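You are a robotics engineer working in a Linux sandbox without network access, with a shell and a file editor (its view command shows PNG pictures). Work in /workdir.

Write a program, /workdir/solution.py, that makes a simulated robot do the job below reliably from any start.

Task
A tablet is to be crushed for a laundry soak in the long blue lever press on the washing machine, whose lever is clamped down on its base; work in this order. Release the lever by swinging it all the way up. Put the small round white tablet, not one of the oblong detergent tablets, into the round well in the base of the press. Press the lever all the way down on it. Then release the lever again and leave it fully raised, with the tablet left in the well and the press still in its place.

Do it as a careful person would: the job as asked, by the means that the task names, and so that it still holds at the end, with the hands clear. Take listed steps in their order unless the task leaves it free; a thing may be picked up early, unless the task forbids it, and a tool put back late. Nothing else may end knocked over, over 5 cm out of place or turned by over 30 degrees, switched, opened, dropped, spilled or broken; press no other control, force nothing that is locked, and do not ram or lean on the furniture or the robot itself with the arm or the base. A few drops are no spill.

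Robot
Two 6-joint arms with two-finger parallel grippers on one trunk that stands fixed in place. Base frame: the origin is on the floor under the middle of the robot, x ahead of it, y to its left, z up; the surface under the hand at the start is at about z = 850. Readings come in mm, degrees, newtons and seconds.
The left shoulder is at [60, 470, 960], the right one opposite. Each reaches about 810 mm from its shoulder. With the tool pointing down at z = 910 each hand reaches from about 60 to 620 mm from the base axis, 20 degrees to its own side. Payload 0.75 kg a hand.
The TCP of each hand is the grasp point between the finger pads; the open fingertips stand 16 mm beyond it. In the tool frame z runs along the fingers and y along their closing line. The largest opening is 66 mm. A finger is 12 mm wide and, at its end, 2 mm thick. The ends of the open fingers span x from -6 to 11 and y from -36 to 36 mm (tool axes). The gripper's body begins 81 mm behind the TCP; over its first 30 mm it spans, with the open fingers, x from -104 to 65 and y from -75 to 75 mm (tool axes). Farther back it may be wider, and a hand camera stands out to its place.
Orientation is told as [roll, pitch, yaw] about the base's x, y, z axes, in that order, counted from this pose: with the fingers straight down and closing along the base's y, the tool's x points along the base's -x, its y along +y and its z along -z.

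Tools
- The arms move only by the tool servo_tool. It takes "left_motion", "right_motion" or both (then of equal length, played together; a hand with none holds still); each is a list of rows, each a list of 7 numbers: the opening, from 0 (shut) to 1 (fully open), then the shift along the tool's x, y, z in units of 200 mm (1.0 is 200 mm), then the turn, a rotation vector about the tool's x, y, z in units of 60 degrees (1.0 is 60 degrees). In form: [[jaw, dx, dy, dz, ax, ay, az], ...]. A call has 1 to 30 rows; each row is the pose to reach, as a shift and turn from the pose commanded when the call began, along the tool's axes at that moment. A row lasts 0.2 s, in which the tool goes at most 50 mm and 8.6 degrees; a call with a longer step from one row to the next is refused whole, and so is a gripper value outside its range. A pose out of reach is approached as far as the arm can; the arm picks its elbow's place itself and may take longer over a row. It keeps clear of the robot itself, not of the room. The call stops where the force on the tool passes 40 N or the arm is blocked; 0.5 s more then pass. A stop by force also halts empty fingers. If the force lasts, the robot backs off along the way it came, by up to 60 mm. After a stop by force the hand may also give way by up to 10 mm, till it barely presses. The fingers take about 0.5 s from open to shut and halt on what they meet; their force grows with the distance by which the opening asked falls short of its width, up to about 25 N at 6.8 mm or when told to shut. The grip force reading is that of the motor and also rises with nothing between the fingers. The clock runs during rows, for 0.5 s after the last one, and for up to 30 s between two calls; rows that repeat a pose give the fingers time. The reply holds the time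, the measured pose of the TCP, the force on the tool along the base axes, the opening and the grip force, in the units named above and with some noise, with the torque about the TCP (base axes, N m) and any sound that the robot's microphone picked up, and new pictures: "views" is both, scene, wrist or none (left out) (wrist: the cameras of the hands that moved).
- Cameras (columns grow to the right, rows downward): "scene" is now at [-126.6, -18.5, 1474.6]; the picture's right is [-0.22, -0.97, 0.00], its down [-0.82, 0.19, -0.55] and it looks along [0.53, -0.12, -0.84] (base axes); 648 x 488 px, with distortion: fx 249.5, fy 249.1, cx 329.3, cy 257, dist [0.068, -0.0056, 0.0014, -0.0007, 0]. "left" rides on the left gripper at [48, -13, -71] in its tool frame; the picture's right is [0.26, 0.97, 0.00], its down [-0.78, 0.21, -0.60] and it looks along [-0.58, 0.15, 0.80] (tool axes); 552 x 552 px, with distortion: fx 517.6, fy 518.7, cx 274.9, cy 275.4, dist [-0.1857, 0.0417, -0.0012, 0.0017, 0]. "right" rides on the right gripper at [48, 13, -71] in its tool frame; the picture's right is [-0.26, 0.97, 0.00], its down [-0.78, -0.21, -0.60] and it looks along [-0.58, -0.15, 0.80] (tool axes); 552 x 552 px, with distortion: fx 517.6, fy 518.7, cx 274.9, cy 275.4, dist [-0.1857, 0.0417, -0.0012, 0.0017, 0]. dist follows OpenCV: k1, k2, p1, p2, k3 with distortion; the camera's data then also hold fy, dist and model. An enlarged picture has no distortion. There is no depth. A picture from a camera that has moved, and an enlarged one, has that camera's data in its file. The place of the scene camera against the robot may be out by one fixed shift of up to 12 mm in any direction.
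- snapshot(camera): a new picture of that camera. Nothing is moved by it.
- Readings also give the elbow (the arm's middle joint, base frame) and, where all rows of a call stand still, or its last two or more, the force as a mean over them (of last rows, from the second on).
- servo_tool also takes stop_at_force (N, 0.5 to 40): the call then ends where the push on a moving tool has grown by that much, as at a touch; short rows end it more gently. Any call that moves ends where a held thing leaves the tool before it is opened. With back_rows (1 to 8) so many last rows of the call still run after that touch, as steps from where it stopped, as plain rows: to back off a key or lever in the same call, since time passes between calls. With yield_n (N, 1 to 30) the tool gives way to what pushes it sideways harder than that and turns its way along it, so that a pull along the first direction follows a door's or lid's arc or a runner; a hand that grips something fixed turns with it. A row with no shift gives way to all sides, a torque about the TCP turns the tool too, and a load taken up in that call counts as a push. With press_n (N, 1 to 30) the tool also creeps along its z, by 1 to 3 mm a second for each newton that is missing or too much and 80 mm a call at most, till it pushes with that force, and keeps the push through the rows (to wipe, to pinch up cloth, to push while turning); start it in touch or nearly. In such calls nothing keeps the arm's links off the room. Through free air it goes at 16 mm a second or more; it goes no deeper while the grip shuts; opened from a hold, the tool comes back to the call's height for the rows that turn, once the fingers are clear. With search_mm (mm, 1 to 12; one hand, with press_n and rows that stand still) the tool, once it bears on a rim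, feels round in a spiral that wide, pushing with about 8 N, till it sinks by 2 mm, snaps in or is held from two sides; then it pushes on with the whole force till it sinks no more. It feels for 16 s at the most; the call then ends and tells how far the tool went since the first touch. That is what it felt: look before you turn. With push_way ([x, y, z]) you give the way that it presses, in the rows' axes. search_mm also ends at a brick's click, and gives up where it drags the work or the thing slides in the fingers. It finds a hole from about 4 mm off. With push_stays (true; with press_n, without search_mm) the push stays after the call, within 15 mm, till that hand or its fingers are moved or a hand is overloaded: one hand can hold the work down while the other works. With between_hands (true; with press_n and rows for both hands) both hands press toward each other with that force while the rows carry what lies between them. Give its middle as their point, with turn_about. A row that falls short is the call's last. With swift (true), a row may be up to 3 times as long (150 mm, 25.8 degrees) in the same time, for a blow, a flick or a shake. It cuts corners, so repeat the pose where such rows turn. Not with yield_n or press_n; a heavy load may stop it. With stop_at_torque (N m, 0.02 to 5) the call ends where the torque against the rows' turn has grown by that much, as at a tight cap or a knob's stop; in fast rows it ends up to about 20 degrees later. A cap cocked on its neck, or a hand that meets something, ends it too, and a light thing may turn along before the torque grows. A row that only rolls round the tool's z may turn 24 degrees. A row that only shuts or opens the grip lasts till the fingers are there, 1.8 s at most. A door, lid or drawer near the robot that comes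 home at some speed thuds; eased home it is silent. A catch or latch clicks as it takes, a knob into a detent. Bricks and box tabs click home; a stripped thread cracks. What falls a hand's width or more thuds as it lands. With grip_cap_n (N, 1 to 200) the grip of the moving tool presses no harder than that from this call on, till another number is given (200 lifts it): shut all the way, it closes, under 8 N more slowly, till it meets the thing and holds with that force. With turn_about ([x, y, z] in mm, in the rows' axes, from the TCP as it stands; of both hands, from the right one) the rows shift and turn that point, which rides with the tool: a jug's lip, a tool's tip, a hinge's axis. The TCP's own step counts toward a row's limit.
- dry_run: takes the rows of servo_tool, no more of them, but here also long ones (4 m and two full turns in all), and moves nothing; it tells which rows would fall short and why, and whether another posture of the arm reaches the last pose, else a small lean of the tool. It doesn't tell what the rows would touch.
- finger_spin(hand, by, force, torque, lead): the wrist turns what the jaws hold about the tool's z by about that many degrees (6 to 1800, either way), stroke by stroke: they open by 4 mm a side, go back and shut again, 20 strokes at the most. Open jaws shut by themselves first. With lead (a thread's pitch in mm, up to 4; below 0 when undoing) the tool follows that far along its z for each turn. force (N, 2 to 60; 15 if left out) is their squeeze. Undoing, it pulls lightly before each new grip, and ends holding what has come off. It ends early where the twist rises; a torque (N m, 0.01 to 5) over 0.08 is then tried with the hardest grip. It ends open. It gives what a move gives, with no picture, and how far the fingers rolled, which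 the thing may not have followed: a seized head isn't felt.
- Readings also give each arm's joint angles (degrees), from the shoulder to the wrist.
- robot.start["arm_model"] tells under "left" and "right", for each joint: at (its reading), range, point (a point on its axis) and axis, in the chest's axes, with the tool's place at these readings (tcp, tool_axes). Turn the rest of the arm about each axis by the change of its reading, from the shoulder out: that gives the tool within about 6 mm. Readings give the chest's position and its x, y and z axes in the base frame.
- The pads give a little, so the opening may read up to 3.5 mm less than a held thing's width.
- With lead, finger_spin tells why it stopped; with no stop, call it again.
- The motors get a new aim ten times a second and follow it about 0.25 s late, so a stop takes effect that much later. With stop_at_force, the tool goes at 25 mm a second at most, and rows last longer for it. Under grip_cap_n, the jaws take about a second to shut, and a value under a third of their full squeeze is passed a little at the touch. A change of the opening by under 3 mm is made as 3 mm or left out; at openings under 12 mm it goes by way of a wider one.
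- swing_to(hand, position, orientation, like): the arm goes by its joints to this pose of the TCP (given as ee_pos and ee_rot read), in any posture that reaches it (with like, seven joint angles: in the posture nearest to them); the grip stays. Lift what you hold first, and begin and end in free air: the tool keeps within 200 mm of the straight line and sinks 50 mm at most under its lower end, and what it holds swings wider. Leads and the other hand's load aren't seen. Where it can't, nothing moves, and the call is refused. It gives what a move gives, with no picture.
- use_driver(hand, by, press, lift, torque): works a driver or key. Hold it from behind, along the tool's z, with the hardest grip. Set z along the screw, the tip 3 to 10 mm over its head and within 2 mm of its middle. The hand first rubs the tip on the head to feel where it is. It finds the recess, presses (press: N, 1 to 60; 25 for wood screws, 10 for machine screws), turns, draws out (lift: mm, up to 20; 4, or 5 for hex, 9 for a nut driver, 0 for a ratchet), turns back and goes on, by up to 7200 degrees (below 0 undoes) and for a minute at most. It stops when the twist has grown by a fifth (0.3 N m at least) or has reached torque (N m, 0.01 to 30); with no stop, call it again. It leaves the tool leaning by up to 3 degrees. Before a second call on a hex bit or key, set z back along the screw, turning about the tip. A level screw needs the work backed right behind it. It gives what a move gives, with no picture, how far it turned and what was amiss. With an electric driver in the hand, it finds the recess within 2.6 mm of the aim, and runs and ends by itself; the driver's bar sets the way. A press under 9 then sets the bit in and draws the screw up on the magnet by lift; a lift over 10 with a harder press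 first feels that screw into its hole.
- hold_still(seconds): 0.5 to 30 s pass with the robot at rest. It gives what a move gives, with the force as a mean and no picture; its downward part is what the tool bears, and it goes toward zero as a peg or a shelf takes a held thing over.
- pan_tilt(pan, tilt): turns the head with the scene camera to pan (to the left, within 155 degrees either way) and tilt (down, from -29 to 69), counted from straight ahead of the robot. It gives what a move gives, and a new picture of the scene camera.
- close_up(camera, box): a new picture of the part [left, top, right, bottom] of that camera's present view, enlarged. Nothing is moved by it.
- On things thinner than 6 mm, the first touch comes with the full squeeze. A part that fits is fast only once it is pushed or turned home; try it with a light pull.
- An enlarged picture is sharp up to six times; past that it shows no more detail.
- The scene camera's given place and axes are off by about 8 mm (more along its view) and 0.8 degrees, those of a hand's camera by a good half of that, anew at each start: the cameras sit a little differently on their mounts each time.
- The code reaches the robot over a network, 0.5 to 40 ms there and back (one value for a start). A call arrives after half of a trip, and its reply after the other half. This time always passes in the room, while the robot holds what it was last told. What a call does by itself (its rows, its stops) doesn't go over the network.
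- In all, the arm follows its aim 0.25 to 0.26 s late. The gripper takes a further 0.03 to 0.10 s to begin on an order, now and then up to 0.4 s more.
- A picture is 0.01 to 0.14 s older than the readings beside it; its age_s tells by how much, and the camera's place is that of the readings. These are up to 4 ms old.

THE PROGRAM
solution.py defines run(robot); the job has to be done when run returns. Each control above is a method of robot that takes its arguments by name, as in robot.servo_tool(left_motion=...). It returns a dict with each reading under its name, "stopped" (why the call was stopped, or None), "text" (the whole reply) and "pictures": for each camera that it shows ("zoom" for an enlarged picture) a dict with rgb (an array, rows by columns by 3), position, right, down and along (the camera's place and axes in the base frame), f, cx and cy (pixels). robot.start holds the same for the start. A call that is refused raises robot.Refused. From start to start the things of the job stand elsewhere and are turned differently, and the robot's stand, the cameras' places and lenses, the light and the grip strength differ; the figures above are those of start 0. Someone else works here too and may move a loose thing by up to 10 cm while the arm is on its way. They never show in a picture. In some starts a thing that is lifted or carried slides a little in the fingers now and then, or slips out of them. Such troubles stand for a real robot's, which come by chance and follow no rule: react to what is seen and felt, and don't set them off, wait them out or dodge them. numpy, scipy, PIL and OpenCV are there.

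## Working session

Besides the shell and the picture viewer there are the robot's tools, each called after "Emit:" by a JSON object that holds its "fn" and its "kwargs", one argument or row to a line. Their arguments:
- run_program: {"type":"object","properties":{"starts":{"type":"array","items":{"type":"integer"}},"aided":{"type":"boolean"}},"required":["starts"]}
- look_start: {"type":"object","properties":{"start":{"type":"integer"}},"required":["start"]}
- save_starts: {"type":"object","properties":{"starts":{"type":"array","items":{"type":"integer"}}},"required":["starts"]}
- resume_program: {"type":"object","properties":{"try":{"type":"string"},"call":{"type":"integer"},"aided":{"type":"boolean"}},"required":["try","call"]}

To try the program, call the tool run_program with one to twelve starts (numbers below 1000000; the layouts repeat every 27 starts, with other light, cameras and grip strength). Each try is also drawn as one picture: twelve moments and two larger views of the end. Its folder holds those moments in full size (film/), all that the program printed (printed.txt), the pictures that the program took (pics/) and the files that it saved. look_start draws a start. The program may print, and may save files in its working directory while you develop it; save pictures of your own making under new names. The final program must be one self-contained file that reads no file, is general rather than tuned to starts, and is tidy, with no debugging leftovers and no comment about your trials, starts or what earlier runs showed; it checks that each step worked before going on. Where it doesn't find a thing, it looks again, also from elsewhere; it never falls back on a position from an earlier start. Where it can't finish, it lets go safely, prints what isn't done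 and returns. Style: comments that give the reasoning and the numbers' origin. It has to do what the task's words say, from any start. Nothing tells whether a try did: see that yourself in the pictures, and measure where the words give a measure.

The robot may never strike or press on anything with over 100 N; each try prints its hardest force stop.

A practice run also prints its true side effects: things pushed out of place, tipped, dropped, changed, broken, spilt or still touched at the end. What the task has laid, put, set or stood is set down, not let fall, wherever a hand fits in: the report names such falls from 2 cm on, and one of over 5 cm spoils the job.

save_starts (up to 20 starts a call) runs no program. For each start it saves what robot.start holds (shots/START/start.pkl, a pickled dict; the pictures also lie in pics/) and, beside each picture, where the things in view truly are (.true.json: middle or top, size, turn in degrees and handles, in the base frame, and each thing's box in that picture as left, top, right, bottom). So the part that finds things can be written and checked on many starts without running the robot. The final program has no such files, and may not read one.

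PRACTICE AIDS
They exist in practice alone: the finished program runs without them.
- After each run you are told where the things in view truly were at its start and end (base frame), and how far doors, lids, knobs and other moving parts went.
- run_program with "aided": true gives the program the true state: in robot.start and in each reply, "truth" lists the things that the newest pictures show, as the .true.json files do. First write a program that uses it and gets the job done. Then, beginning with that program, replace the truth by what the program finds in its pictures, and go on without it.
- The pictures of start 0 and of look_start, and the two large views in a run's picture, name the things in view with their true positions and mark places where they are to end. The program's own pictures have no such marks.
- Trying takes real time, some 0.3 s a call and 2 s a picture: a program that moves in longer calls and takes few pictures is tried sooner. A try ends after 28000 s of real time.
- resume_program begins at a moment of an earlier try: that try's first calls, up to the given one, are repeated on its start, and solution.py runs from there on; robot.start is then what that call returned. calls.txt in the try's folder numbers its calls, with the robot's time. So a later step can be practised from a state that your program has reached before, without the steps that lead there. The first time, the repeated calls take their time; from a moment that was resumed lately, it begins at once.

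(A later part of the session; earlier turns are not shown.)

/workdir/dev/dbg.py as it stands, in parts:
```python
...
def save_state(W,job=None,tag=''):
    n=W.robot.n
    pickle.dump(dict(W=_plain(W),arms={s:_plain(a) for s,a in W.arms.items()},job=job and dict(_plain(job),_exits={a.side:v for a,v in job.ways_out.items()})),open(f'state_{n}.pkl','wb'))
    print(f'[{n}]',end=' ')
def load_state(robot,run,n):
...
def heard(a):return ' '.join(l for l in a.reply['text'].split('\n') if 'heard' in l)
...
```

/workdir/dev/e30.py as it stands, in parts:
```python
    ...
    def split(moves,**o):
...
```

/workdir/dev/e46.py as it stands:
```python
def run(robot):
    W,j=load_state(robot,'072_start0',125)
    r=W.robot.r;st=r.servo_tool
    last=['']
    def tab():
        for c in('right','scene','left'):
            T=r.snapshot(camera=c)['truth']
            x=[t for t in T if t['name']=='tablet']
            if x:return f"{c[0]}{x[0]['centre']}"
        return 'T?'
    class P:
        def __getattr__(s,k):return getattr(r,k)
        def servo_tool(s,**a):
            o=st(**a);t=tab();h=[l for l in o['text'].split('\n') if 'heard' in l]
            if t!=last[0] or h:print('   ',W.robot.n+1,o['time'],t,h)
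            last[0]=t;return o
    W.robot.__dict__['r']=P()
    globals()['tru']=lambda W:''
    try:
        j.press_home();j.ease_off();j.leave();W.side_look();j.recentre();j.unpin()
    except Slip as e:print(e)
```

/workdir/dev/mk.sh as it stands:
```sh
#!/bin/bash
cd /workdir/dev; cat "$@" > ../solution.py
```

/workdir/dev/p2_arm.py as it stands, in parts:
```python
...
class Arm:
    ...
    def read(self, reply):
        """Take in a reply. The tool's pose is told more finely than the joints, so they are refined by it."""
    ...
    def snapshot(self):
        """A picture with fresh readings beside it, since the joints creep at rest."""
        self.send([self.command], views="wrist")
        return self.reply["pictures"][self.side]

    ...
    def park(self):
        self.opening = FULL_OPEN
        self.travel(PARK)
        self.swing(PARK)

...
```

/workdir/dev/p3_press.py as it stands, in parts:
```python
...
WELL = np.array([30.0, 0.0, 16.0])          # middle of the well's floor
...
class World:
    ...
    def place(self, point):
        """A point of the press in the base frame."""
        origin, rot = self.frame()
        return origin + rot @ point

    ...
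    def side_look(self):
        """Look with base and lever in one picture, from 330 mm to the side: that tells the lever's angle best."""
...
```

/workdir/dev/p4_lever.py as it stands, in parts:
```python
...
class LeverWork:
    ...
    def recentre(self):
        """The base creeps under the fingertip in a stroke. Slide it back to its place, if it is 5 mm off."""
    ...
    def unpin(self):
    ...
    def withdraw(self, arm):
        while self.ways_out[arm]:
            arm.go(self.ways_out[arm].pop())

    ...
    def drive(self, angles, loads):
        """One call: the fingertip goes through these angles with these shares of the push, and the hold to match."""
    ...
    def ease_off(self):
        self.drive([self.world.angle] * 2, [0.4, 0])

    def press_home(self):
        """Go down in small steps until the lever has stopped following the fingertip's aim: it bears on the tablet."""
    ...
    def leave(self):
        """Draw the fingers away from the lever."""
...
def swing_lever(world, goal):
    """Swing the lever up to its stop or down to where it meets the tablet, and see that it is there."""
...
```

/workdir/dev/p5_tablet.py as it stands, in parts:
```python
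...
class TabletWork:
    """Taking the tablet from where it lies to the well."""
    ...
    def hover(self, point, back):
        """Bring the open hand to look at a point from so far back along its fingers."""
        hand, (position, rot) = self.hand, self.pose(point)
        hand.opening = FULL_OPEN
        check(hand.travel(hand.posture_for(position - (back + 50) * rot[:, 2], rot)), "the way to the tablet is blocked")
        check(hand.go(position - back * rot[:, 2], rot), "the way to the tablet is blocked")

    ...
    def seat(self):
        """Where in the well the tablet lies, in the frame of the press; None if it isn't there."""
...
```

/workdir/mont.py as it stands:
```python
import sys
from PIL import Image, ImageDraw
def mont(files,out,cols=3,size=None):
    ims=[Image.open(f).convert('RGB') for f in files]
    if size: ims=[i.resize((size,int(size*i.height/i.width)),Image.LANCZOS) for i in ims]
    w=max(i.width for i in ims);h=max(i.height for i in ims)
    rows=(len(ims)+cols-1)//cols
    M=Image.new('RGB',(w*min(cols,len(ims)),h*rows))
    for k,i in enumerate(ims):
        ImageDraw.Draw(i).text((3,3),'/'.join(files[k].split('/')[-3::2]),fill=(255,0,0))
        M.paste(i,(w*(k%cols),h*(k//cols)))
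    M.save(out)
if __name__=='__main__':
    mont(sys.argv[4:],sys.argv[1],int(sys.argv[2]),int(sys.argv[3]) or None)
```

```bash
cd /workdir/dev; python - <<'E'
s=open('e46.py').read()
s=s.replace("'072_start0',125","'072_start0',161").replace("j.press_home();j.ease_off();j.leave();W.side_look();j.recentre();j.unpin()","print(tab());swing_lever(W,100.0)")
s=s.replace("    globals()['tru']=lambda W:''\n","    globals()['mark']=lambda *a:''\n")
open('e47.py','w').write(s)
E
./mk.sh p1_geo.py p2_arm.py p3_press.py p4_lever.py p5_tablet.py dbg.py e47.py
```

```text
(no output)
```

Emit:
{"fn": "resume_program", "kwargs": {
  "try": "072_start0",
  "call": 161,
  "aided": true
}}

```text
start 0: the program ran to its end; ended at 276 s after 132 calls; force stops 0; side effects: none; picture: runs/074_start0/film.png
truly, at the start (base frame, mm): crusher lever middle [396.0, 0.0, 885.0], turned to 0.0 degrees (shut -100.0, open 0.0); tablet middle [389.0, -120.0, 879.0], turned 90.0 degrees; pill crusher top [429.0, 0.0, 863.0], turned -90.0 degrees; gall soap bar middle [389.0, -120.0, 863.0], turned 90.0 degrees; button middle [409.0, 100.0, 852.0], turned 90.0 degrees; pill crusher middle [399.0, 0.0, 872.0], turned -90.0 degrees; sponge middle [500.0, -280.0, 866.0]; washing machine program dial middle [299.0, -65.0, 776.0], turned to -0.0 degrees (shut 0.0, open 315.0); washing machine power button middle [307.0, -220.0, 760.0], slid to -0.0 (shut 0.0, open 2.0); washing machine soap drawer middle [390.0, 116.0, 770.0], slid to 0.0 (shut 0.0, open 200.0); bottle cap middle [659.0, 20.0, 1063.0], turned -90.0 degrees; dosing cup middle [559.0, 140.0, 880.0], turned 90.0 degrees; washing machine start button middle [307.0, -325.0, 760.0], slid to -0.0 (shut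 0.0, open 2.0); tumble dryer start button middle [287.0, 305.0, 760.0], slid to -0.0 (shut 0.0, open 2.0)
truly, at the end (base frame, mm): crusher lever middle [497.0, 10.0, 968.0], turned to -100.0 degrees (shut -100.0, open 0.0); pill crusher top [434.0, 2.0, 863.0], turned -83.0 degrees; button middle [409.0, 100.0, 852.0], turned 90.0 degrees; gall soap bar middle [391.0, -119.0, 863.0], turned 90.0 degrees; pill crusher middle [404.0, -2.0, 872.0], turned -83.0 degrees; washing machine soap drawer middle [390.0, 116.0, 770.0], slid to 0.0 (shut 0.0, open 200.0); dosing cup middle [559.0, 140.0, 880.0], turned 90.0 degrees; sponge middle [500.0, -280.0, 866.0]; cleaning cloth middle [468.0, 402.0, 853.0], its own corners [[579.0, 288.0, 854.0], [584.0, 505.0, 853.0], [364.0, 512.0, 854.0], [359.0, 294.0, 853.0]], 100% lying open; washing machine program dial middle [299.0, -65.0, 776.0], turned to -0.0 degrees (shut 0.0, open 315.0); laundry liquid bottle middle [659.0, 20.0, 959.0], turned -90.0 degrees; bottle cap middle [659.0, 20.0, 1063.0], turned -90.0 degrees; tablet tub middle [679.0, -200.0, 872.0], turned 90.0 degrees; detergent tablet middle [700.0, -170.0, 861.0], turned 96.0 degrees; detergent tablet middle [700.0, -230.0, 861.0], turned 90.0 degrees; spray bottle trigger middle [766.0, -263.0, 1075.0], turned to -0.0 degrees (shut 0.0, open 20.0)
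truly, parts that move: crusher lever turns from -100 (shut) to 0 (open) degrees: 0 at the start, -100 to 0 on the way, -100 at the end; washing machine program dial turns from 0 (shut) to 315 (open) degrees: -0 at the start, -0 to -0 on the way, -0 at the end; washing machine power button slides from 0 (shut) to 2 (open) mm: -0 at the start, -0 to -0 on the way, -0 at the end; washing machine soap drawer slides from 0 (shut) to 200 (open) mm: 0 at the start, 0 to 0 on the way, 0 at the end; washing machine start button slides from 0 (shut) to 2 (open) mm: -0 at the start, -0 to -0 on the way, -0 at the end; tumble dryer start button slides from 0 (shut) to 2 (open) mm: -0 at the start, -0 to -0 on the way, -0 at the end; washing machine door turns from 0 (shut) to 130 (open) degrees: 0 at the start, 0 to 0 on the way, 0 at the end; washer tap turns from 0 (shut) to 90 (open) degrees: 90 at the start, 90 to 90 on the way, 90 at the end
r[-24700.0, 40800.0, -99997.0]
    162 214.0 r[-24700.0, 40800.0, -99997.0] []
pin [-43.7  20.7  13.6]
>38.0 felt 37.10 f2632 H[ 0.3 -0.5 -0. ] F20,30 L-37.0 P408,-3/3 
    182 243.0 T? []
>72.0 felt 70.99 f2871 H[ 0.5  0.5 -0.1] F21,32 L-71.4 P407,-2/3 
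>105.0 felt 102.56 f3138 H[ 0.7  0.2 -0.1] F25,31 L-100.0 P418,-1/8 
side view 101.1 [14.6  1.2  7.5] L-100.0 P419,-1/7
drag [-14.6  -1.2] [-14.6  -0.8  -0.1] L-100.0 P404,-2/7
```

View /workdir/runs/072_start0/film.png

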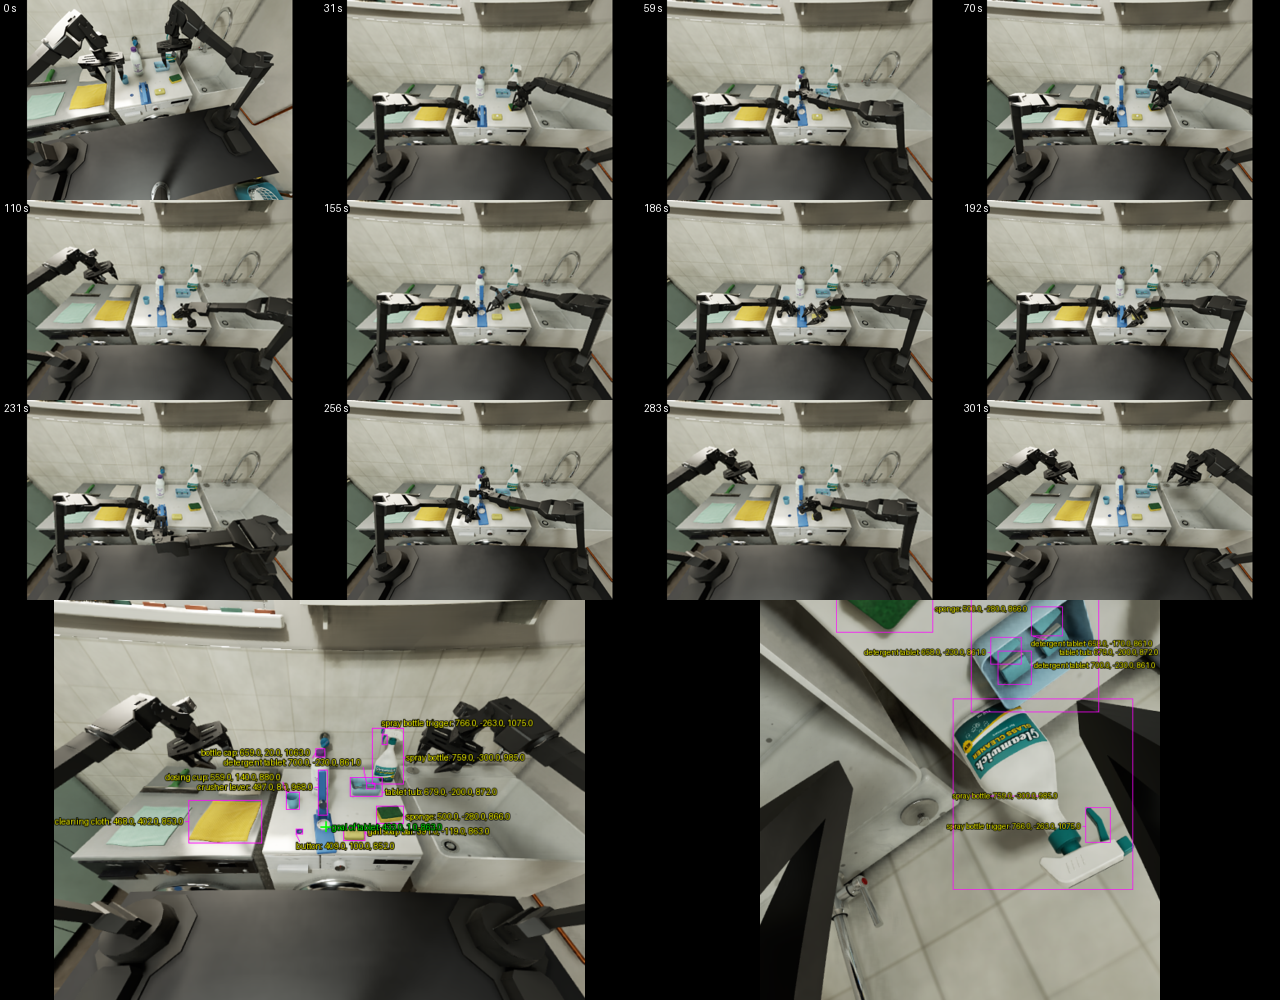

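```bash
cd /workdir/dev; cat > e48.py <<'E'
from PIL import Image
def run(robot):
    print(robot.start['text'][-600:])
    for c in('right','scene','left'):
        o=robot.snapshot(camera=c);Image.fromarray(o['pictures'][c]['rgb']).save(f'p_{c}.png')
        print(c,[t for t in o['truth'] if 'tablet' in t['name'] and 'tub' not in t['name'] and 'deterg' not in t['name']],[t['name'] for t in o['truth']])
E
./mk.sh e48.py; python - <<'E'
from PIL import Image
import numpy as np
a=np.array(Image.open('/workdir/runs/072_start0/tab_05.png')).astype(float)[30:280,170:420]
a=np.clip((a-110)*2.6,0,255)
Image.fromarray(a.astype('uint8')).resize((750,750),Image.BICUBIC).save('/tmp/m.png')
E
```

```text
(no output)
```

Emit:
{"fn": "resume_program", "kwargs": {
  "try": "072_start0",
  "call": 148,
  "aided": true
}}

```text
start 0: the program ran to its end; ended at 194 s after 3 calls; force stops 0; side effects: pill crusher is still touched; crusher lever is still touched; tablet does not stay where it was left; picture: runs/075_start0/film.png
truly, at the start (base frame, mm): crusher lever middle [396.0, 0.0, 885.0], turned to 0.0 degrees (shut -100.0, open 0.0); tablet middle [389.0, -120.0, 879.0], turned 90.0 degrees; pill crusher top [429.0, 0.0, 863.0], turned -90.0 degrees; gall soap bar middle [389.0, -120.0, 863.0], turned 90.0 degrees; button middle [409.0, 100.0, 852.0], turned 90.0 degrees; pill crusher middle [399.0, 0.0, 872.0], turned -90.0 degrees; sponge middle [500.0, -280.0, 866.0]; washing machine program dial middle [299.0, -65.0, 776.0], turned to -0.0 degrees (shut 0.0, open 315.0); washing machine power button middle [307.0, -220.0, 760.0], slid to -0.0 (shut 0.0, open 2.0); washing machine soap drawer middle [390.0, 116.0, 770.0], slid to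 0.0 (shut 0.0, open 200.0); bottle cap middle [659.0, 20.0, 1063.0], turned -90.0 degrees; dosing cup middle [559.0, 140.0, 880.0], turned 90.0 degrees; washing machine start button middle [307.0, -325.0, 760.0], slid to -0.0 (shut 0.0, open 2.0); tumble dryer start button middle [287.0, 305.0, 760.0], slid to -0.0 (shut 0.0, open 2.0)
truly, at the end (base frame, mm): crusher lever middle [396.0, 0.0, 898.0], turned to -9.0 degrees (shut -100.0, open 0.0); pill crusher top [428.0, 1.0, 863.0], turned -88.0 degrees; pill crusher middle [398.0, 0.0, 872.0], turned -88.0 degrees; button middle [409.0, 100.0, 852.0], turned 90.0 degrees; washing machine soap drawer middle [390.0, 116.0, 770.0], slid to 0.0 (shut 0.0, open 200.0); dosing cup middle [559.0, 140.0, 880.0], turned 90.0 degrees; gall soap bar middle [391.0, -119.0, 863.0], turned 90.0 degrees; washing machine program dial middle [299.0, -65.0, 776.0], turned to -0.0 degrees (shut 0.0, open 315.0); laundry liquid bottle middle [659.0, 20.0, 959.0], turned -90.0 degrees; bottle cap middle [659.0, 20.0, 1063.0], turned -90.0 degrees; sponge middle [500.0, -280.0, 866.0]; detergent tablet middle [700.0, -170.0, 861.0], turned 96.0 degrees; tablet tub middle [679.0, -200.0, 872.0], turned 90.0 degrees; cleaning cloth middle [468.0, 402.0, 853.0], its own corners [[579.0, 288.0, 854.0], [584.0, 505.0, 853.0], [364.0, 512.0, 854.0], [359.0, 294.0, 853.0]], 100% lying open; detergent tablet middle [700.0, -230.0, 861.0], turned 90.0 degrees; washer tap middle [833.0, 0.0, 1020.0], turned to 90.0 degrees (shut 0.0, open 90.0)
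truly, parts that move: crusher lever turns from -100 (shut) to 0 (open) degrees: 0 at the start, -38 to 0 on the way, -9 at the end; washing machine program dial turns from 0 (shut) to 315 (open) degrees: -0 at the start, -0 to -0 on the way, -0 at the end; washing machine power button slides from 0 (shut) to 2 (open) mm: -0 at the start, -0 to -0 on the way, -0 at the end; washing machine soap drawer slides from 0 (shut) to 200 (open) mm: 0 at the start, 0 to 0 on the way, 0 at the end; washing machine start button slides from 0 (shut) to 2 (open) mm: -0 at the start, -0 to -0 on the way, -0 at the end; tumble dryer start button slides from 0 (shut) to 2 (open) mm: -0 at the start, -0 to -0 on the way, -0 at the end; washer tap turns from 0 (shut) to 90 (open) degrees: 90 at the start, 90 to 90 on the way, 90 at the end
taken
right [{'name': 'tablet', 'centre': [423.0, 0.0, 869.0], 'size': [18.0, 18.0, 6.0], 'yaw': 95.0, 'tilt': 4, 'foot_top_z': [866.0, 873.0]}] ['crusher lever', 'tablet', 'pill crusher', 'pill crusher', 'button', 'washing machine soap drawer', 'dosing cup', 'gall soap bar', 'washing machine program dial', 'laundry liquid bottle', 'bottle cap', 'sponge', 'detergent tablet', 'tablet tub', 'cleaning cloth', 'detergent tablet']
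scene [{'name': 'tablet', 'centre': [423.0, 0.0, 869.0], 'size': [18.0, 18.0, 6.0], 'yaw': 95.0, 'tilt': 4, 'foot_top_z': [866.0, 873.0]}] ['crusher lever', 'tablet', 'pill crusher', 'pill crusher', 'button', 'washing machine soap drawer', 'dosing cup', 'gall soap bar', 'washing machine program dial', 'laundry liquid bottle', 'bottle cap', 'sponge', 'detergent tablet', 'tablet tub', 'cleaning cloth', 'detergent tablet']
left [] ['crusher lever', 'pill crusher', 'pill crusher', 'button', 'washing machine soap drawer', 'dosing cup', 'gall soap bar', 'washing machine program dial', 'laundry liquid bottle', 'bottle cap', 'sponge', 'detergent tablet', 'tablet tub', 'cleaning cloth', 'detergent tablet', 'washer tap']
```

View /tmp/m.png

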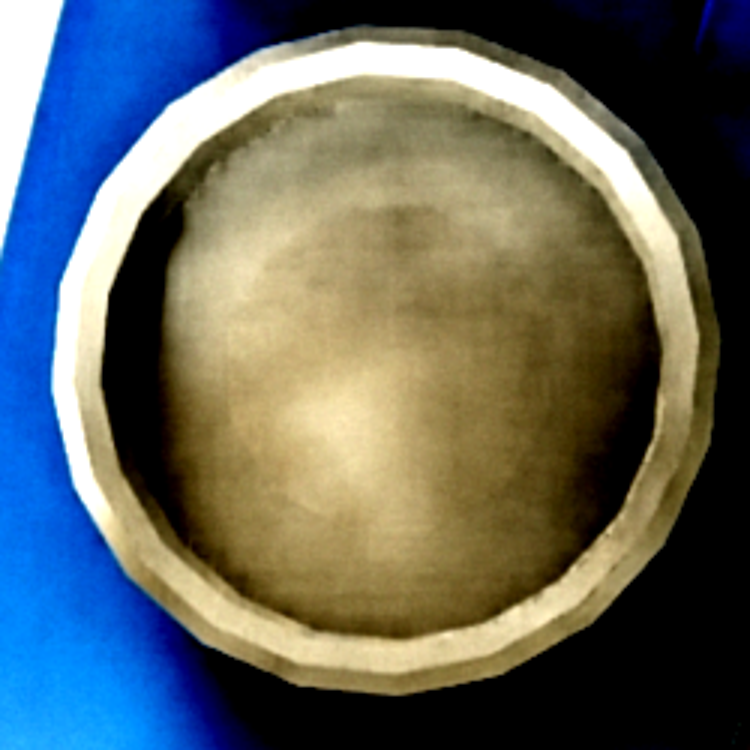

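```bash
cd /workdir/dev; cat > e48.py <<'E'
from PIL import Image
import time
def run(robot):
    for i in range(14):
        o=robot.snapshot(camera='scene')
        print([{k:v for k,v in t.items() if k in('name','centre','tilt','now','foot_top_z','yaw')} for t in o['truth'] if 'tablet' in t['name'] and 'tub' not in t['name'] and 'deterg' not in t['name'] or 'lever' in t['name']],len(o['truth']))
        if i<6:time.sleep(.1)
        else:
            o=robot.hold_still(seconds=.5);print(o['time'],o['right_wrist_force'],[l for l in o['text'].split('\n') if 'heard' in l])
    o=robot.snapshot(camera='right');print([t['name'] for t in o['truth']]);Image.fromarray(o['pictures']['right']['rgb']).save('p.png')
E
./mk.sh e48.py
```

```text
(no output)
```

Emit:
{"fn": "resume_program", "kwargs": {
  "try": "072_start0",
  "call": 148,
  "aided": true
}}

```text
start 0: the program ran to its end; ended at 202 s after 23 calls; force stops 0; side effects: tablet broken; pill crusher is still touched; crusher lever is still touched; picture: runs/076_start0/film.png
truly, at the start (base frame, mm): crusher lever middle [396.0, 0.0, 885.0], turned to 0.0 degrees (shut -100.0, open 0.0); tablet middle [389.0, -120.0, 879.0], turned 90.0 degrees; pill crusher top [429.0, 0.0, 863.0], turned -90.0 degrees; gall soap bar middle [389.0, -120.0, 863.0], turned 90.0 degrees; button middle [409.0, 100.0, 852.0], turned 90.0 degrees; pill crusher middle [399.0, 0.0, 872.0], turned -90.0 degrees; sponge middle [500.0, -280.0, 866.0]; washing machine program dial middle [299.0, -65.0, 776.0], turned to -0.0 degrees (shut 0.0, open 315.0); washing machine power button middle [307.0, -220.0, 760.0], slid to -0.0 (shut 0.0, open 2.0); washing machine soap drawer middle [390.0, 116.0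, 770.0], slid to 0.0 (shut 0.0, open 200.0); bottle cap middle [659.0, 20.0, 1063.0], turned -90.0 degrees; dosing cup middle [559.0, 140.0, 880.0], turned 90.0 degrees; washing machine start button middle [307.0, -325.0, 760.0], slid to -0.0 (shut 0.0, open 2.0); tumble dryer start button middle [287.0, 305.0, 760.0], slid to -0.0 (shut 0.0, open 2.0)
truly, at the end (base frame, mm): crusher lever middle [396.0, 0.0, 898.0], turned to -8.7 degrees (shut -100.0, open 0.0); pill crusher top [428.0, 1.0, 863.0], turned -88.0 degrees; pill crusher middle [398.0, 0.0, 872.0], turned -88.0 degrees; button middle [409.0, 100.0, 852.0], turned 90.0 degrees; washing machine soap drawer middle [390.0, 116.0, 770.0], slid to 0.0 (shut 0.0, open 200.0); dosing cup middle [559.0, 140.0, 880.0], turned 90.0 degrees; gall soap bar middle [391.0, -119.0, 863.0], turned 90.0 degrees; washing machine program dial middle [299.0, -65.0, 776.0], turned to -0.0 degrees (shut 0.0, open 315.0); laundry liquid bottle middle [659.0, 20.0, 959.0], turned -90.0 degrees; bottle cap middle [659.0, 20.0, 1063.0], turned -90.0 degrees; sponge middle [500.0, -280.0, 866.0]; detergent tablet middle [700.0, -170.0, 861.0], turned 96.0 degrees; tablet tub middle [679.0, -200.0, 872.0], turned 90.0 degrees; cleaning cloth middle [468.0, 402.0, 853.0], its own corners [[579.0, 288.0, 854.0], [584.0, 505.0, 853.0], [364.0, 512.0, 854.0], [359.0, 294.0, 853.0]], 100% lying open; detergent tablet middle [700.0, -230.0, 861.0], turned 90.0 degrees; washer tap middle [833.0, 0.0, 1020.0], turned to 90.0 degrees (shut 0.0, open 90.0)
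truly, parts that move: crusher lever turns from -100 (shut) to 0 (open) degrees: 0 at the start, -9 to 0 on the way, -8.7 at the end; washing machine program dial turns from 0 (shut) to 315 (open) degrees: -0 at the start, -0 to -0 on the way, -0 at the end; washing machine power button slides from 0 (shut) to 2 (open) mm: -0 at the start, -0 to -0 on the way, -0 at the end; washing machine soap drawer slides from 0 (shut) to 200 (open) mm: 0 at the start, 0 to 0 on the way, 0 at the end; washing machine start button slides from 0 (shut) to 2 (open) mm: -0 at the start, -0 to -0 on the way, -0 at the end; tumble dryer start button slides from 0 (shut) to 2 (open) mm: -0 at the start, -0 to -0 on the way, -0 at the end; washer tap turns from 0 (shut) to 90 (open) degrees: 90 at the start, 90 to 90 on the way, 90 at the end
[{'name': 'crusher lever', 'centre': [396.0, 0.0, 898.0], 'now': -9.0}] 16
[{'name': 'crusher lever', 'centre': [396.0, 0.0, 898.0], 'now': -9.0}] 16
[{'name': 'crusher lever', 'centre': [396.0, 0.0, 898.0], 'now': -9.0}] 16
[{'name': 'crusher lever', 'centre': [396.0, 0.0, 898.0], 'now': -9.0}] 16
[{'name': 'crusher lever', 'centre': [396.0, 0.0, 898.0], 'now': -9.0}] 16
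[{'name': 'crusher lever', 'centre': [396.0, 0.0, 898.0], 'now': -9.0}] 16
[{'name': 'crusher lever', 'centre': [396.0, 0.0, 898.0], 'now': -9.0}] 16
195.0 [4.3, -0.7, 16.4] []
[{'name': 'crusher lever', 'centre': [396.0, 0.0, 898.0], 'now': -8.9}] 16
196.1 [4.7, -0.1, 17.0] []
[{'name': 'crusher lever', 'centre': [396.0, 0.0, 898.0], 'now': -8.9}] 16
197.1 [3.7, -0.5, 16.8] []
[{'name': 'crusher lever', 'centre': [396.0, 0.0, 898.0], 'now': -8.8}] 16
198.2 [4.4, -0.7, 15.6] []
[{'name': 'crusher lever', 'centre': [396.0, 0.0, 898.0], 'now': -8.8}] 16
199.2 [3.5, 0.6, 16.5] []
[{'name': 'crusher lever', 'centre': [396.0, 0.0, 898.0], 'now': -8.8}] 16
200.3 [4.0, 0.1, 16.1] []
[{'name': 'crusher lever', 'centre': [396.0, 0.0, 898.0], 'now': -8.7}] 16
201.4 [3.2, -0.8, 16.1] []
[{'name': 'crusher lever', 'centre': [396.0, 0.0, 898.0], 'now': -8.7}] 16
202.4 [3.1, -0.6, 16.4] []
['crusher lever', 'pill crusher', 'pill crusher', 'button', 'washing machine soap drawer', 'dosing cup', 'gall soap bar', 'washing machine program dial', 'laundry liquid bottle', 'bottle cap', 'sponge', 'detergent tablet', 'tablet tub', 'cleaning cloth', 'detergent tablet', 'washer tap']
```

```bash
cd /workdir; cat runs/076*/printed.txt | cut -c1-250
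```

```text
[{'name': 'crusher lever', 'centre': [396.0, 0.0, 898.0], 'now': -9.0}] 16
[{'name': 'crusher lever', 'centre': [396.0, 0.0, 898.0], 'now': -9.0}] 16
[{'name': 'crusher lever', 'centre': [396.0, 0.0, 898.0], 'now': -9.0}] 16
[{'name': 'crusher lever', 'centre': [396.0, 0.0, 898.0], 'now': -9.0}] 16
[{'name': 'crusher lever', 'centre': [396.0, 0.0, 898.0], 'now': -9.0}] 16
[{'name': 'crusher lever', 'centre': [396.0, 0.0, 898.0], 'now': -9.0}] 16
[{'name': 'crusher lever', 'centre': [396.0, 0.0, 898.0], 'now': -9.0}] 16
195.0 [4.3, -0.7, 16.4] []
[{'name': 'crusher lever', 'centre': [396.0, 0.0, 898.0], 'now': -8.9}] 16
196.1 [4.7, -0.1, 17.0] []
[{'name': 'crusher lever', 'centre': [396.0, 0.0, 898.0], 'now': -8.9}] 16
197.1 [3.7, -0.5, 16.8] []
[{'name': 'crusher lever', 'centre': [396.0, 0.0, 898.0], 'now': -8.8}] 16
198.2 [4.4, -0.7, 15.6] []
[{'name': 'crusher lever', 'centre': [396.0, 0.0, 898.0], 'now': -8.8}] 16
199.2 [3.5, 0.6, 16.5] []
[{'name': 'crusher lever', 'centre': [396.0, 0.0, 898.0], 'now': -8.8}] 16
200.3 [4.0, 0.1, 16.1] []
[{'name': 'crusher lever', 'centre': [396.0, 0.0, 898.0], 'now': -8.7}] 16
201.4 [3.2, -0.8, 16.1] []
[{'name': 'crusher lever', 'centre': [396.0, 0.0, 898.0], 'now': -8.7}] 16
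202.4 [3.1, -0.6, 16.4] []
['crusher lever', 'pill crusher', 'pill crusher', 'button', 'washing machine soap drawer', 'dosing cup', 'gall soap bar', 'washing machine program dial', 'laundry liquid bottle', 'bottle cap', 'sponge', 'detergent tablet', 'tablet tub', 'cleaning clo
```

```bash
cd /workdir/dev; cat > e49.py <<'E'
def run(robot):
    W,j=load_state(robot,'072_start0',125);r=W.robot;R=j.hand
    globals()['mark']=lambda *a:''
    def tab():
        o=r.snapshot(camera='right');T=o['truth']
        x=[t for t in T if t['name']=='tablet'];L=[t['now'] for t in T if t['name']=='crusher lever']
        return (x and (x[0]['centre'],x[0]['tilt']),L,[l for l in o['text'].split('\n') if 'heard' in l])
    try:
        j.press_home();aim=7.5
        for i in range(16):
            t=tab();print(i,t,heard(R))
            if not t[0] or t[0][0][2]<0:break
            if i%2:aim-=.3
            j.drive([aim],[1])
        save_state(W,j)
        j.ease_off();print(heard(R),tab());j.leave();W.side_look();print(tab());j.recentre();j.unpin()
        globals()['say']=lambda *a:''
        swing_lever(W,100.0);W.arms['left'].park();t=TabletWork(W);t.hover(W.place(WELL),30);t.seat();print(tab(),[t['name'] for t in r.snapshot(camera='right')['truth']]);t.withdraw();R.park()
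    except Slip as e:print(e)
E
./mk.sh p1_geo.py p2_arm.py p3_press.py p4_lever.py p5_tablet.py dbg.py e49.py
```

```text
(no output)
```

Emit:
{"fn": "resume_program", "kwargs": {
  "try": "072_start0",
  "call": 125,
  "aided": true
}}

```text
start 0: the program ran to its end; ended at 312 s after 138 calls; force stops 0; side effects: tablet broken; picture: runs/077_start0/film.png
truly, at the start (base frame, mm): crusher lever middle [396.0, 0.0, 885.0], turned to 0.0 degrees (shut -100.0, open 0.0); tablet middle [389.0, -120.0, 879.0], turned 90.0 degrees; pill crusher top [429.0, 0.0, 863.0], turned -90.0 degrees; gall soap bar middle [389.0, -120.0, 863.0], turned 90.0 degrees; button middle [409.0, 100.0, 852.0], turned 90.0 degrees; pill crusher middle [399.0, 0.0, 872.0], turned -90.0 degrees; sponge middle [500.0, -280.0, 866.0]; washing machine program dial middle [299.0, -65.0, 776.0], turned to -0.0 degrees (shut 0.0, open 315.0); washing machine power button middle [307.0, -220.0, 760.0], slid to -0.0 (shut 0.0, open 2.0); washing machine soap drawer middle [390.0, 116.0, 770.0], slid to 0.0 (shut 0.0, open 200.0); bottle cap middle [659.0, 20.0, 1063.0], turned -90.0 degrees; dosing cup middle [559.0, 140.0, 880.0], turned 90.0 degrees; washing machine start button middle [307.0, -325.0, 760.0], slid to -0.0 (shut 0.0, open 2.0); tumble dryer start button middle [287.0, 305.0, 760.0], slid to -0.0 (shut 0.0, open 2.0)
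truly, at the end (base frame, mm): crusher lever middle [497.0, 8.0, 968.0], turned to -100.0 degrees (shut -100.0, open 0.0); tablet middle [-10700.0, 58800.0, -59997.0], turned 97.0 degrees; pill crusher top [433.0, 2.0, 863.0], turned -84.0 degrees; sponge middle [500.0, -280.0, 866.0]; cleaning cloth middle [468.0, 402.0, 853.0], its own corners [[579.0, 288.0, 854.0], [584.0, 505.0, 853.0], [364.0, 512.0, 854.0], [359.0, 294.0, 853.0]], 100% lying open; gall soap bar middle [391.0, -119.0, 863.0], turned 90.0 degrees; spray bottle trigger middle [766.0, -263.0, 1075.0], turned to -0.0 degrees (shut 0.0, open 20.0); dosing cup middle [559.0, 140.0, 880.0], turned 90.0 degrees; button middle [409.0, 100.0, 852.0], turned 90.0 degrees; bottle cap middle [659.0, 20.0, 1063.0], turned -90.0 degrees; detergent tablet middle [658.0, -230.0, 861.0], turned 102.0 degrees; spray bottle middle [759.0, -300.0, 985.0], turned -100.0 degrees; detergent tablet middle [658.0, -170.0, 861.0], turned 108.0 degrees; tablet tub middle [679.0, -200.0, 872.0], turned 90.0 degrees; detergent tablet middle [700.0, -230.0, 861.0], turned 90.0 degrees; pill crusher middle [404.0, -1.0, 872.0], turned -84.0 degrees
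truly, parts that move: crusher lever turns from -100 (shut) to 0 (open) degrees: 0 at the start, -100 to 0 on the way, -100 at the end; washing machine program dial turns from 0 (shut) to 315 (open) degrees: -0 at the start, -0 to -0 on the way, -0 at the end; washing machine power button slides from 0 (shut) to 2 (open) mm: -0 at the start, -0 to -0 on the way, -0 at the end; washing machine soap drawer slides from 0 (shut) to 200 (open) mm: 0 at the start, 0 to 0 on the way, 0 at the end; washing machine start button slides from 0 (shut) to 2 (open) mm: -0 at the start, -0 to -0 on the way, -0 at the end; tumble dryer start button slides from 0 (shut) to 2 (open) mm: -0 at the start, -0 to -0 on the way, -0 at the end; washing machine door turns from 0 (shut) to 130 (open) degrees: 0 at the start, 0 to 0 on the way, 0 at the end; washer tap turns from 0 (shut) to 90 (open) degrees: 90 at the start, 90 to 90 on the way, 90 at the end
 H[-0.  -0.1  0. ] F17,28 L-17.7 P398,0/2 
>15.1 felt 16.23 f2632 H[ 0.1 -0.  -0.1] F20,29 L-15.7 P398,0/2 
>13.1 felt 13.61 f2632 H[0. 0. 0.] F16,29 L-13.0 P398,0/2 
>12.4 felt 12.76 f2632 H[-0. -0.  0.] F16,30 L-12.1 P398,0/2 
>11.7 felt 12.35 f2632 H[0. 0. 0.] F15,29 L-11.6 P398,0/2 
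>11.0 felt 11.45 f2632 H[-0.   0.1 -0. ] F15,31 L-10.7 P398,0/2 
>10.3 felt 11.15 f2632 H[0. 0. 0.] F16,30 L-10.4 P398,0/2 
>9.6 felt 10.31 f2632 H[0. 0. 0.] F15,29 L-9.5 P398,0/2 
>8.9 felt 10.05 f2632 H[0. 0. 0.] F17,29 L-9.4 P398,0/2 
>8.2 felt 9.98 f2632 H[ 0.   0.  -0.1] F22,30 L-9.1 P398,0/2 
0 (([423.0, 0.0, 869.0], 2), [-9.1], []) 
>7.5 felt 9.76 f2632 H[0. 0. 0.] F16,30 L-9.0 P398,0/2 
1 (([423.0, 0.0, 869.0], 3), [-9.0], []) 
>7.2 felt 9.76 f2632 H[-0.1  0.  -0. ] F18,30 L-8.9 P398,0/2 
2 (([423.0, 0.0, 869.0], 3), [-8.9], []) 
>7.2 felt 9.69 f2632 H[0. 0. 0.] F20,29 L-8.9 P398,0/2 
3 (([423.0, 0.0, 869.0], 3), [-8.9], []) 
>6.9 felt 9.67 f2632 H[0. 0. 0.] F18,29 L-8.9 P398,0/2 
4 (([423.0, 0.0, 869.0], 4), [-8.9], []) 
>6.9 felt 9.63 f2632 H[0. 0. 0.] F18,28 L-8.8 P398,0/2 
5 (([423.0, 0.0, 869.0], 4), [-8.8], []) 
>6.6 felt 9.63 f2632 H[0. 0. 0.] F18,29 L-8.8 P398,0/2 
6 (([423.0, 0.0, 869.0], 4), [-8.8], []) 
>6.6 felt 9.59 f2632 H[-0.  -0.1 -0. ] F19,30 L-8.7 P398,0/2 
7 (([423.0, 0.0, 869.0], 4), [-8.7], []) 
>6.3 felt 9.55 f2632 H[0. 0. 0.] F19,29 L-8.7 P398,0/2 
8 (([423.0, 0.0, 869.0], 4), [-8.7], []) 
>6.3 felt 9.53 f2632 H[0. 0. 0.] F18,30 L-8.7 P398,0/2 
9 (([423.0, 0.0, 869.0], 4), [-8.7], []) 
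>6.0 felt 9.43 f2632 H[-0.1  0.  -0. ] F18,29 L-8.6 P398,0/2 
10 (([423.0, 0.0, 869.0], 4), [-8.6], []) 
>6.0 felt 9.39 f2632 H[0. 0. 0.] F20,30 L-8.6 P398,0/2 
11 (([423.0, 0.0, 869.0], 4), [-8.6], []) 
>5.7 felt 9.37 f2632 H[0. 0. 0.] F22,29 L-8.6 P398,0/2 
12 (([423.0, 0.0, 869.0], 4), [-8.6], []) 
>5.7 felt 9.33 f2632 H[0. 0. 0.] F20,29 L-8.5 P398,0/2 heard: crash
13 (([-10700.0, 58800.0, -59997.0], 4), [-8.5], []) heard: crash
[190]  (([-10700.0, 58800.0, -59997.0], 4), [-9.0], [])
side view 9.1 [-11.1   0.5   2.3] L-8.9 P398,0/2
(([-10700.0, 58800.0, -59997.0], 4), [-8.9], [])
drag [11.1 -0.5] [ 8.2 -1.3 -0.2] L-8.9 P406,-1/1
(([-10700.0, 58800.0, -59997.0], 4), [-100.0], []) ['crusher lever', 'tablet', 'pill crusher', 'pill crusher', 'gall soap bar', 'button', 'washing machine program dial', 'washing machine soap drawer', 'dosing cup', 'laundry liquid bottle', 'sponge', 'bottle cap', 'tablet tub', 'detergent tablet', 'cleaning cloth', 'detergent tablet']
```

```bash
cd /workdir; python mont.py /tmp/m.png 2 552 runs/077_start0/tab_01.png runs/072_start0/tab_05.png; ls runs/077_start0 | head -40
```

```text
calls.txt
film
film.png
fit_01_right.png
fit_02_left.png
fit_03_left.png
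fit_04_right.png
fit_05_right.png
fit_06_right.png
fit_07_right.png
look_01.pkl
look_02.pkl
look_03.pkl
look_04.pkl
look_05.pkl
look_06.pkl
look_07.pkl
pics
printed.txt
solution.py
state_190.pkl
tab_01.pkl
tab_01.png
```

View /tmp/m.png

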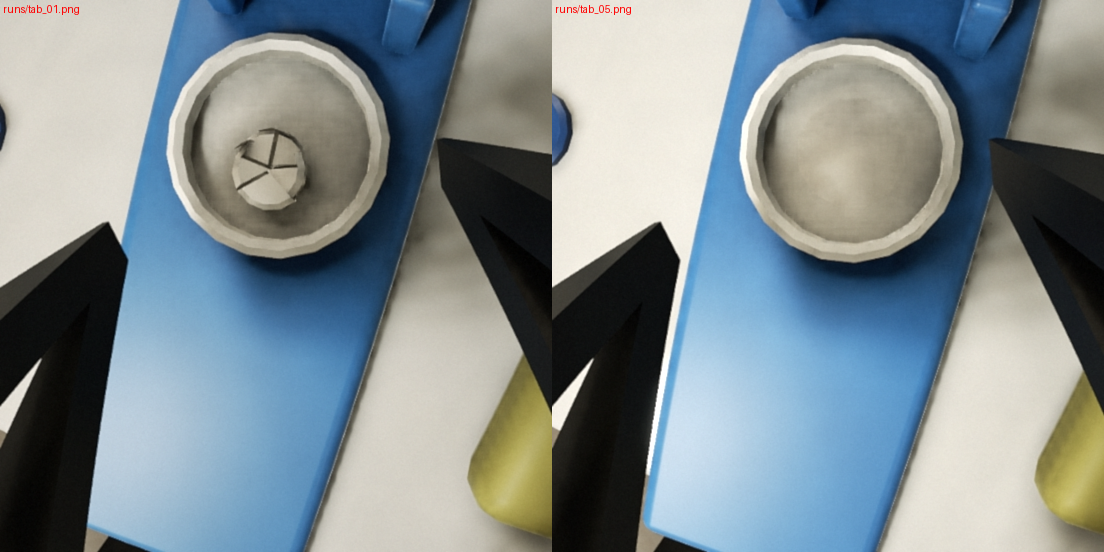

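```bash
cd /workdir/dev; cat > e48.py <<'E'
def run(robot):
    print(robot.start['time'] if 'time' in robot.start else '',robot.start['text'][-300:])
    for i in range(10):
        o=robot.snapshot(camera='right')
        print(i,[{k:v for k,v in t.items() if k in('centre','tilt','now','foot_top_z','yaw')} for t in o['truth'] if t['name'] in('tablet','crusher lever')],o['text'][-80:].replace('\n','|'))
    o=robot.hold_still(seconds=.5);print(o['time'],[l for l in o['text'].split('\n') if 'heard' in l])
    o=robot.servo_tool(right_motion=[[1,0,0,-.1,0,0,0],[1,0,0,-.25,0,0,0],[1,0,0,-.4,0,0,0]],views='wrist');print([t for t in o['truth'] if t['name']=='tablet'])
E
./mk.sh e48.py
```

```text
(no output)
```

Emit:
{"fn": "resume_program", "kwargs": {
  "try": "072_start0",
  "call": 148,
  "aided": true
}}

```text
start 0: the program ran to its end; ended at 196 s after 12 calls; force stops 0; side effects: pill crusher is still touched; picture: runs/078_start0/film.png
truly, at the start (base frame, mm): crusher lever middle [396.0, 0.0, 885.0], turned to 0.0 degrees (shut -100.0, open 0.0); tablet middle [389.0, -120.0, 879.0], turned 90.0 degrees; pill crusher top [429.0, 0.0, 863.0], turned -90.0 degrees; gall soap bar middle [389.0, -120.0, 863.0], turned 90.0 degrees; button middle [409.0, 100.0, 852.0], turned 90.0 degrees; pill crusher middle [399.0, 0.0, 872.0], turned -90.0 degrees; sponge middle [500.0, -280.0, 866.0]; washing machine program dial middle [299.0, -65.0, 776.0], turned to -0.0 degrees (shut 0.0, open 315.0); washing machine power button middle [307.0, -220.0, 760.0], slid to -0.0 (shut 0.0, open 2.0); washing machine soap drawer middle [390.0, 116.0, 770.0], slid to 0.0 (shut 0.0, open 200.0); bottle cap middle [659.0, 20.0, 1063.0], turned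 -90.0 degrees; dosing cup middle [559.0, 140.0, 880.0], turned 90.0 degrees; washing machine start button middle [307.0, -325.0, 760.0], slid to -0.0 (shut 0.0, open 2.0); tumble dryer start button middle [287.0, 305.0, 760.0], slid to -0.0 (shut 0.0, open 2.0)
truly, at the end (base frame, mm): crusher lever middle [396.0, -1.0, 899.0], turned to -9.5 degrees (shut -100.0, open 0.0); pill crusher top [428.0, 1.0, 863.0], turned -88.0 degrees; pill crusher middle [398.0, -1.0, 872.0], turned -88.0 degrees; button middle [409.0, 100.0, 852.0], turned 90.0 degrees; gall soap bar middle [391.0, -119.0, 863.0], turned 90.0 degrees; washing machine soap drawer middle [390.0, 116.0, 770.0], slid to 0.0 (shut 0.0, open 200.0); dosing cup middle [559.0, 140.0, 880.0], turned 90.0 degrees; washing machine program dial middle [299.0, -65.0, 776.0], turned to -0.0 degrees (shut 0.0, open 315.0); laundry liquid bottle middle [659.0, 20.0, 959.0], turned -90.0 degrees; sponge middle [500.0, -280.0, 866.0]; bottle cap middle [659.0, 20.0, 1063.0], turned -90.0 degrees; detergent tablet middle [700.0, -170.0, 861.0], turned 96.0 degrees; tablet tub middle [679.0, -200.0, 872.0], turned 90.0 degrees; cleaning cloth middle [468.0, 402.0, 853.0], its own corners [[579.0, 288.0, 854.0], [584.0, 505.0, 853.0], [364.0, 512.0, 854.0], [359.0, 294.0, 853.0]], 100% lying open; detergent tablet middle [700.0, -230.0, 861.0], turned 90.0 degrees; washer tap middle [833.0, 0.0, 1020.0], turned to 90.0 degrees (shut 0.0, open 90.0)
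truly, parts that move: crusher lever turns from -100 (shut) to 0 (open) degrees: 0 at the start, -9.5 to 0 on the way, -9.5 at the end; washing machine program dial turns from 0 (shut) to 315 (open) degrees: -0 at the start, -0 to -0 on the way, -0 at the end; washing machine power button slides from 0 (shut) to 2 (open) mm: -0 at the start, -0 to -0 on the way, -0 at the end; washing machine soap drawer slides from 0 (shut) to 200 (open) mm: 0 at the start, 0 to 0 on the way, 0 at the end; washing machine start button slides from 0 (shut) to 2 (open) mm: -0 at the start, -0 to -0 on the way, -0 at the end; tumble dryer start button slides from 0 (shut) to 2 (open) mm: -0 at the start, -0 to -0 on the way, -0 at the end; washer tap turns from 0 (shut) to 90 (open) degrees: 90 at the start, 90 to 90 on the way, 90 at the end
193.1 taken
0 [{'centre': [396.0, 0.0, 898.0], 'now': -9.0}] taken
1 [{'centre': [396.0, 0.0, 898.0], 'now': -9.0}] taken
2 [{'centre': [396.0, 0.0, 898.0], 'now': -9.0}] taken
3 [{'centre': [396.0, 0.0, 898.0], 'now': -9.0}] taken
4 [{'centre': [396.0, 0.0, 898.0], 'now': -9.0}] taken
5 [{'centre': [396.0, 0.0, 898.0], 'now': -9.0}] taken
6 [{'centre': [396.0, 0.0, 898.0], 'now': -9.0}] taken
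7 [{'centre': [396.0, 0.0, 898.0], 'now': -9.0}] taken
8 [{'centre': [396.0, 0.0, 898.0], 'now': -9.0}] taken
9 [{'centre': [396.0, 0.0, 898.0], 'now': -9.0}] taken
194.5 []
[]
```

```bash
cd /workdir/dev; cat > e48.py <<'E'
def run(robot):
    def show(o,tag):
        print(tag,o.get('time'),[(t.get('now'),) if 'now' in t else (t['centre'],t['tilt'],t['yaw']) for t in o['truth'] if t['name'] in('tablet','crusher lever')],len(o['truth']),[l for l in o['text'].split('\n') if 'heard' in l])
    show(robot.start,'start')
    for i in range(6):show(robot.snapshot(camera='right'),i)
    for i in range(3):
        show(robot.servo_tool(right_motion=[[1,0,0,0,0,0,0]],views='wrist'),'still')
    for i in range(5):
        show(robot.servo_tool(right_motion=[[1,0,0,.015,0,0,0]],views='wrist'),'down')
    o=robot.servo_tool(right_motion=[[1,0,0,-.1,0,0,0],[1,0,0,-.25,0,0,0],[1,0,0,-.4,0,0,0]],views='wrist');show(o,'up')
    from PIL import Image
    Image.fromarray(o['pictures']['right']['rgb']).save('p.png')
E
./mk.sh e48.py
```

```text
(no output)
```

Emit:
{"fn": "resume_program", "kwargs": {
  "try": "072_start0",
  "call": 147,
  "aided": true
}}

```text
start 0: the program ran to its end; ended at 200 s after 15 calls; force stops 0; side effects: pill crusher is still touched; picture: runs/079_start0/film.png
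truly, at the start (base frame, mm): crusher lever middle [396.0, 0.0, 885.0], turned to 0.0 degrees (shut -100.0, open 0.0); tablet middle [389.0, -120.0, 879.0], turned 90.0 degrees; pill crusher top [429.0, 0.0, 863.0], turned -90.0 degrees; gall soap bar middle [389.0, -120.0, 863.0], turned 90.0 degrees; button middle [409.0, 100.0, 852.0], turned 90.0 degrees; pill crusher middle [399.0, 0.0, 872.0], turned -90.0 degrees; sponge middle [500.0, -280.0, 866.0]; washing machine program dial middle [299.0, -65.0, 776.0], turned to -0.0 degrees (shut 0.0, open 315.0); washing machine power button middle [307.0, -220.0, 760.0], slid to -0.0 (shut 0.0, open 2.0); washing machine soap drawer middle [390.0, 116.0, 770.0], slid to 0.0 (shut 0.0, open 200.0); bottle cap middle [659.0, 20.0, 1063.0], turned -90.0 degrees; dosing cup middle [559.0, 140.0, 880.0], turned 90.0 degrees; washing machine start button middle [307.0, -325.0, 760.0], slid to -0.0 (shut 0.0, open 2.0); tumble dryer start button middle [287.0, 305.0, 760.0], slid to -0.0 (shut 0.0, open 2.0)
truly, at the end (base frame, mm): crusher lever middle [396.0, -1.0, 899.0], turned to -9.5 degrees (shut -100.0, open 0.0); tablet middle [423.0, 0.0, 869.0], turned 96.0 degrees; pill crusher top [428.0, 0.0, 863.0], turned -87.0 degrees; pill crusher middle [398.0, -1.0, 872.0], turned -87.0 degrees; button middle [409.0, 100.0, 852.0], turned 90.0 degrees; gall soap bar middle [391.0, -119.0, 863.0], turned 90.0 degrees; washing machine soap drawer middle [390.0, 116.0, 770.0], slid to 0.0 (shut 0.0, open 200.0); dosing cup middle [559.0, 140.0, 880.0], turned 90.0 degrees; washing machine program dial middle [299.0, -65.0, 776.0], turned to -0.0 degrees (shut 0.0, open 315.0); laundry liquid bottle middle [659.0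, 20.0, 959.0], turned -90.0 degrees; bottle cap middle [659.0, 20.0, 1063.0], turned -90.0 degrees; sponge middle [500.0, -280.0, 866.0]; detergent tablet middle [700.0, -170.0, 861.0], turned 96.0 degrees; tablet tub middle [679.0, -200.0, 872.0], turned 90.0 degrees; cleaning cloth middle [468.0, 402.0, 853.0], its own corners [[579.0, 288.0, 854.0], [584.0, 505.0, 853.0], [364.0, 512.0, 854.0], [359.0, 294.0, 853.0]], 100% lying open; detergent tablet middle [700.0, -230.0, 861.0], turned 90.0 degrees
truly, parts that move: crusher lever turns from -100 (shut) to 0 (open) degrees: 0 at the start, -38 to 0 on the way, -9.5 at the end; washing machine program dial turns from 0 (shut) to 315 (open) degrees: -0 at the start, -0 to -0 on the way, -0 at the end; washing machine power button slides from 0 (shut) to 2 (open) mm: -0 at the start, -0 to -0 on the way, -0 at the end; washing machine soap drawer slides from 0 (shut) to 200 (open) mm: 0 at the start, 0 to 0 on the way, 0 at the end; washing machine start button slides from 0 (shut) to 2 (open) mm: -0 at the start, -0 to -0 on the way, -0 at the end; tumble dryer start button slides from 0 (shut) to 2 (open) mm: -0 at the start, -0 to -0 on the way, -0 at the end
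start 193.1 [(-9.0,), ([423.0, 0.0, 869.0], 4, 95.0)] 16 []
0 None [(-9.0,), ([423.0, 0.0, 869.0], 4, 95.0)] 16 []
1 None [(-9.0,), ([423.0, 0.0, 869.0], 4, 95.0)] 16 []
2 None [(-9.0,), ([423.0, 0.0, 869.0], 4, 95.0)] 16 []
3 None [(-9.0,), ([423.0, 0.0, 869.0], 4, 95.0)] 16 []
4 None [(-9.0,), ([423.0, 0.0, 869.0], 4, 95.0)] 16 []
5 None [(-9.0,), ([423.0, 0.0, 869.0], 4, 95.0)] 16 []
still 194.0 [(-9.0,), ([423.0, 0.0, 869.0], 4, 95.0)] 16 []
still 194.8 [(-8.9,), ([423.0, 0.0, 869.0], 4, 95.0)] 16 []
still 195.5 [(-8.9,), ([423.0, 0.0, 869.0], 4, 95.0)] 16 []
down 196.2 [(-8.9,), ([423.0, 0.0, 869.0], 4, 95.0)] 16 []
down 197.0 [(-8.8,), ([423.0, 0.0, 869.0], 4, 95.0)] 16 []
down 197.7 [(-8.8,), ([423.0, 0.0, 869.0], 4, 95.0)] 16 []
down 198.4 [(-8.8,), ([423.0, 0.0, 869.0], 4, 95.0)] 16 []
down 199.2 [(-8.8,), ([423.0, 0.0, 869.0], 4, 95.0)] 16 []
up 200.3 [(-9.5,), ([423.0, 0.0, 869.0], 1, 96.0)] 16 []
```

```bash
cd /workdir/dev; cat > e48.py <<'E'
from PIL import Image
def run(robot):
    def show(o,tag):
        print(tag,o.get('time'),[(t.get('now'),) if 'now' in t else (t['centre'],t['tilt'],t['yaw']) for t in o.get('truth',[]) if t['name'] in('tablet','crusher lever')],[l for l in o['text'].split('\n') if 'heard' in l])
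    show(robot.start,'start')
    for c in('right','right'):
        o=robot.snapshot(camera=c);show(o,c);Image.fromarray(o['pictures'][c]['rgb']).save('p.png')
E
./mk.sh e48.py
```

```text
(no output)
```

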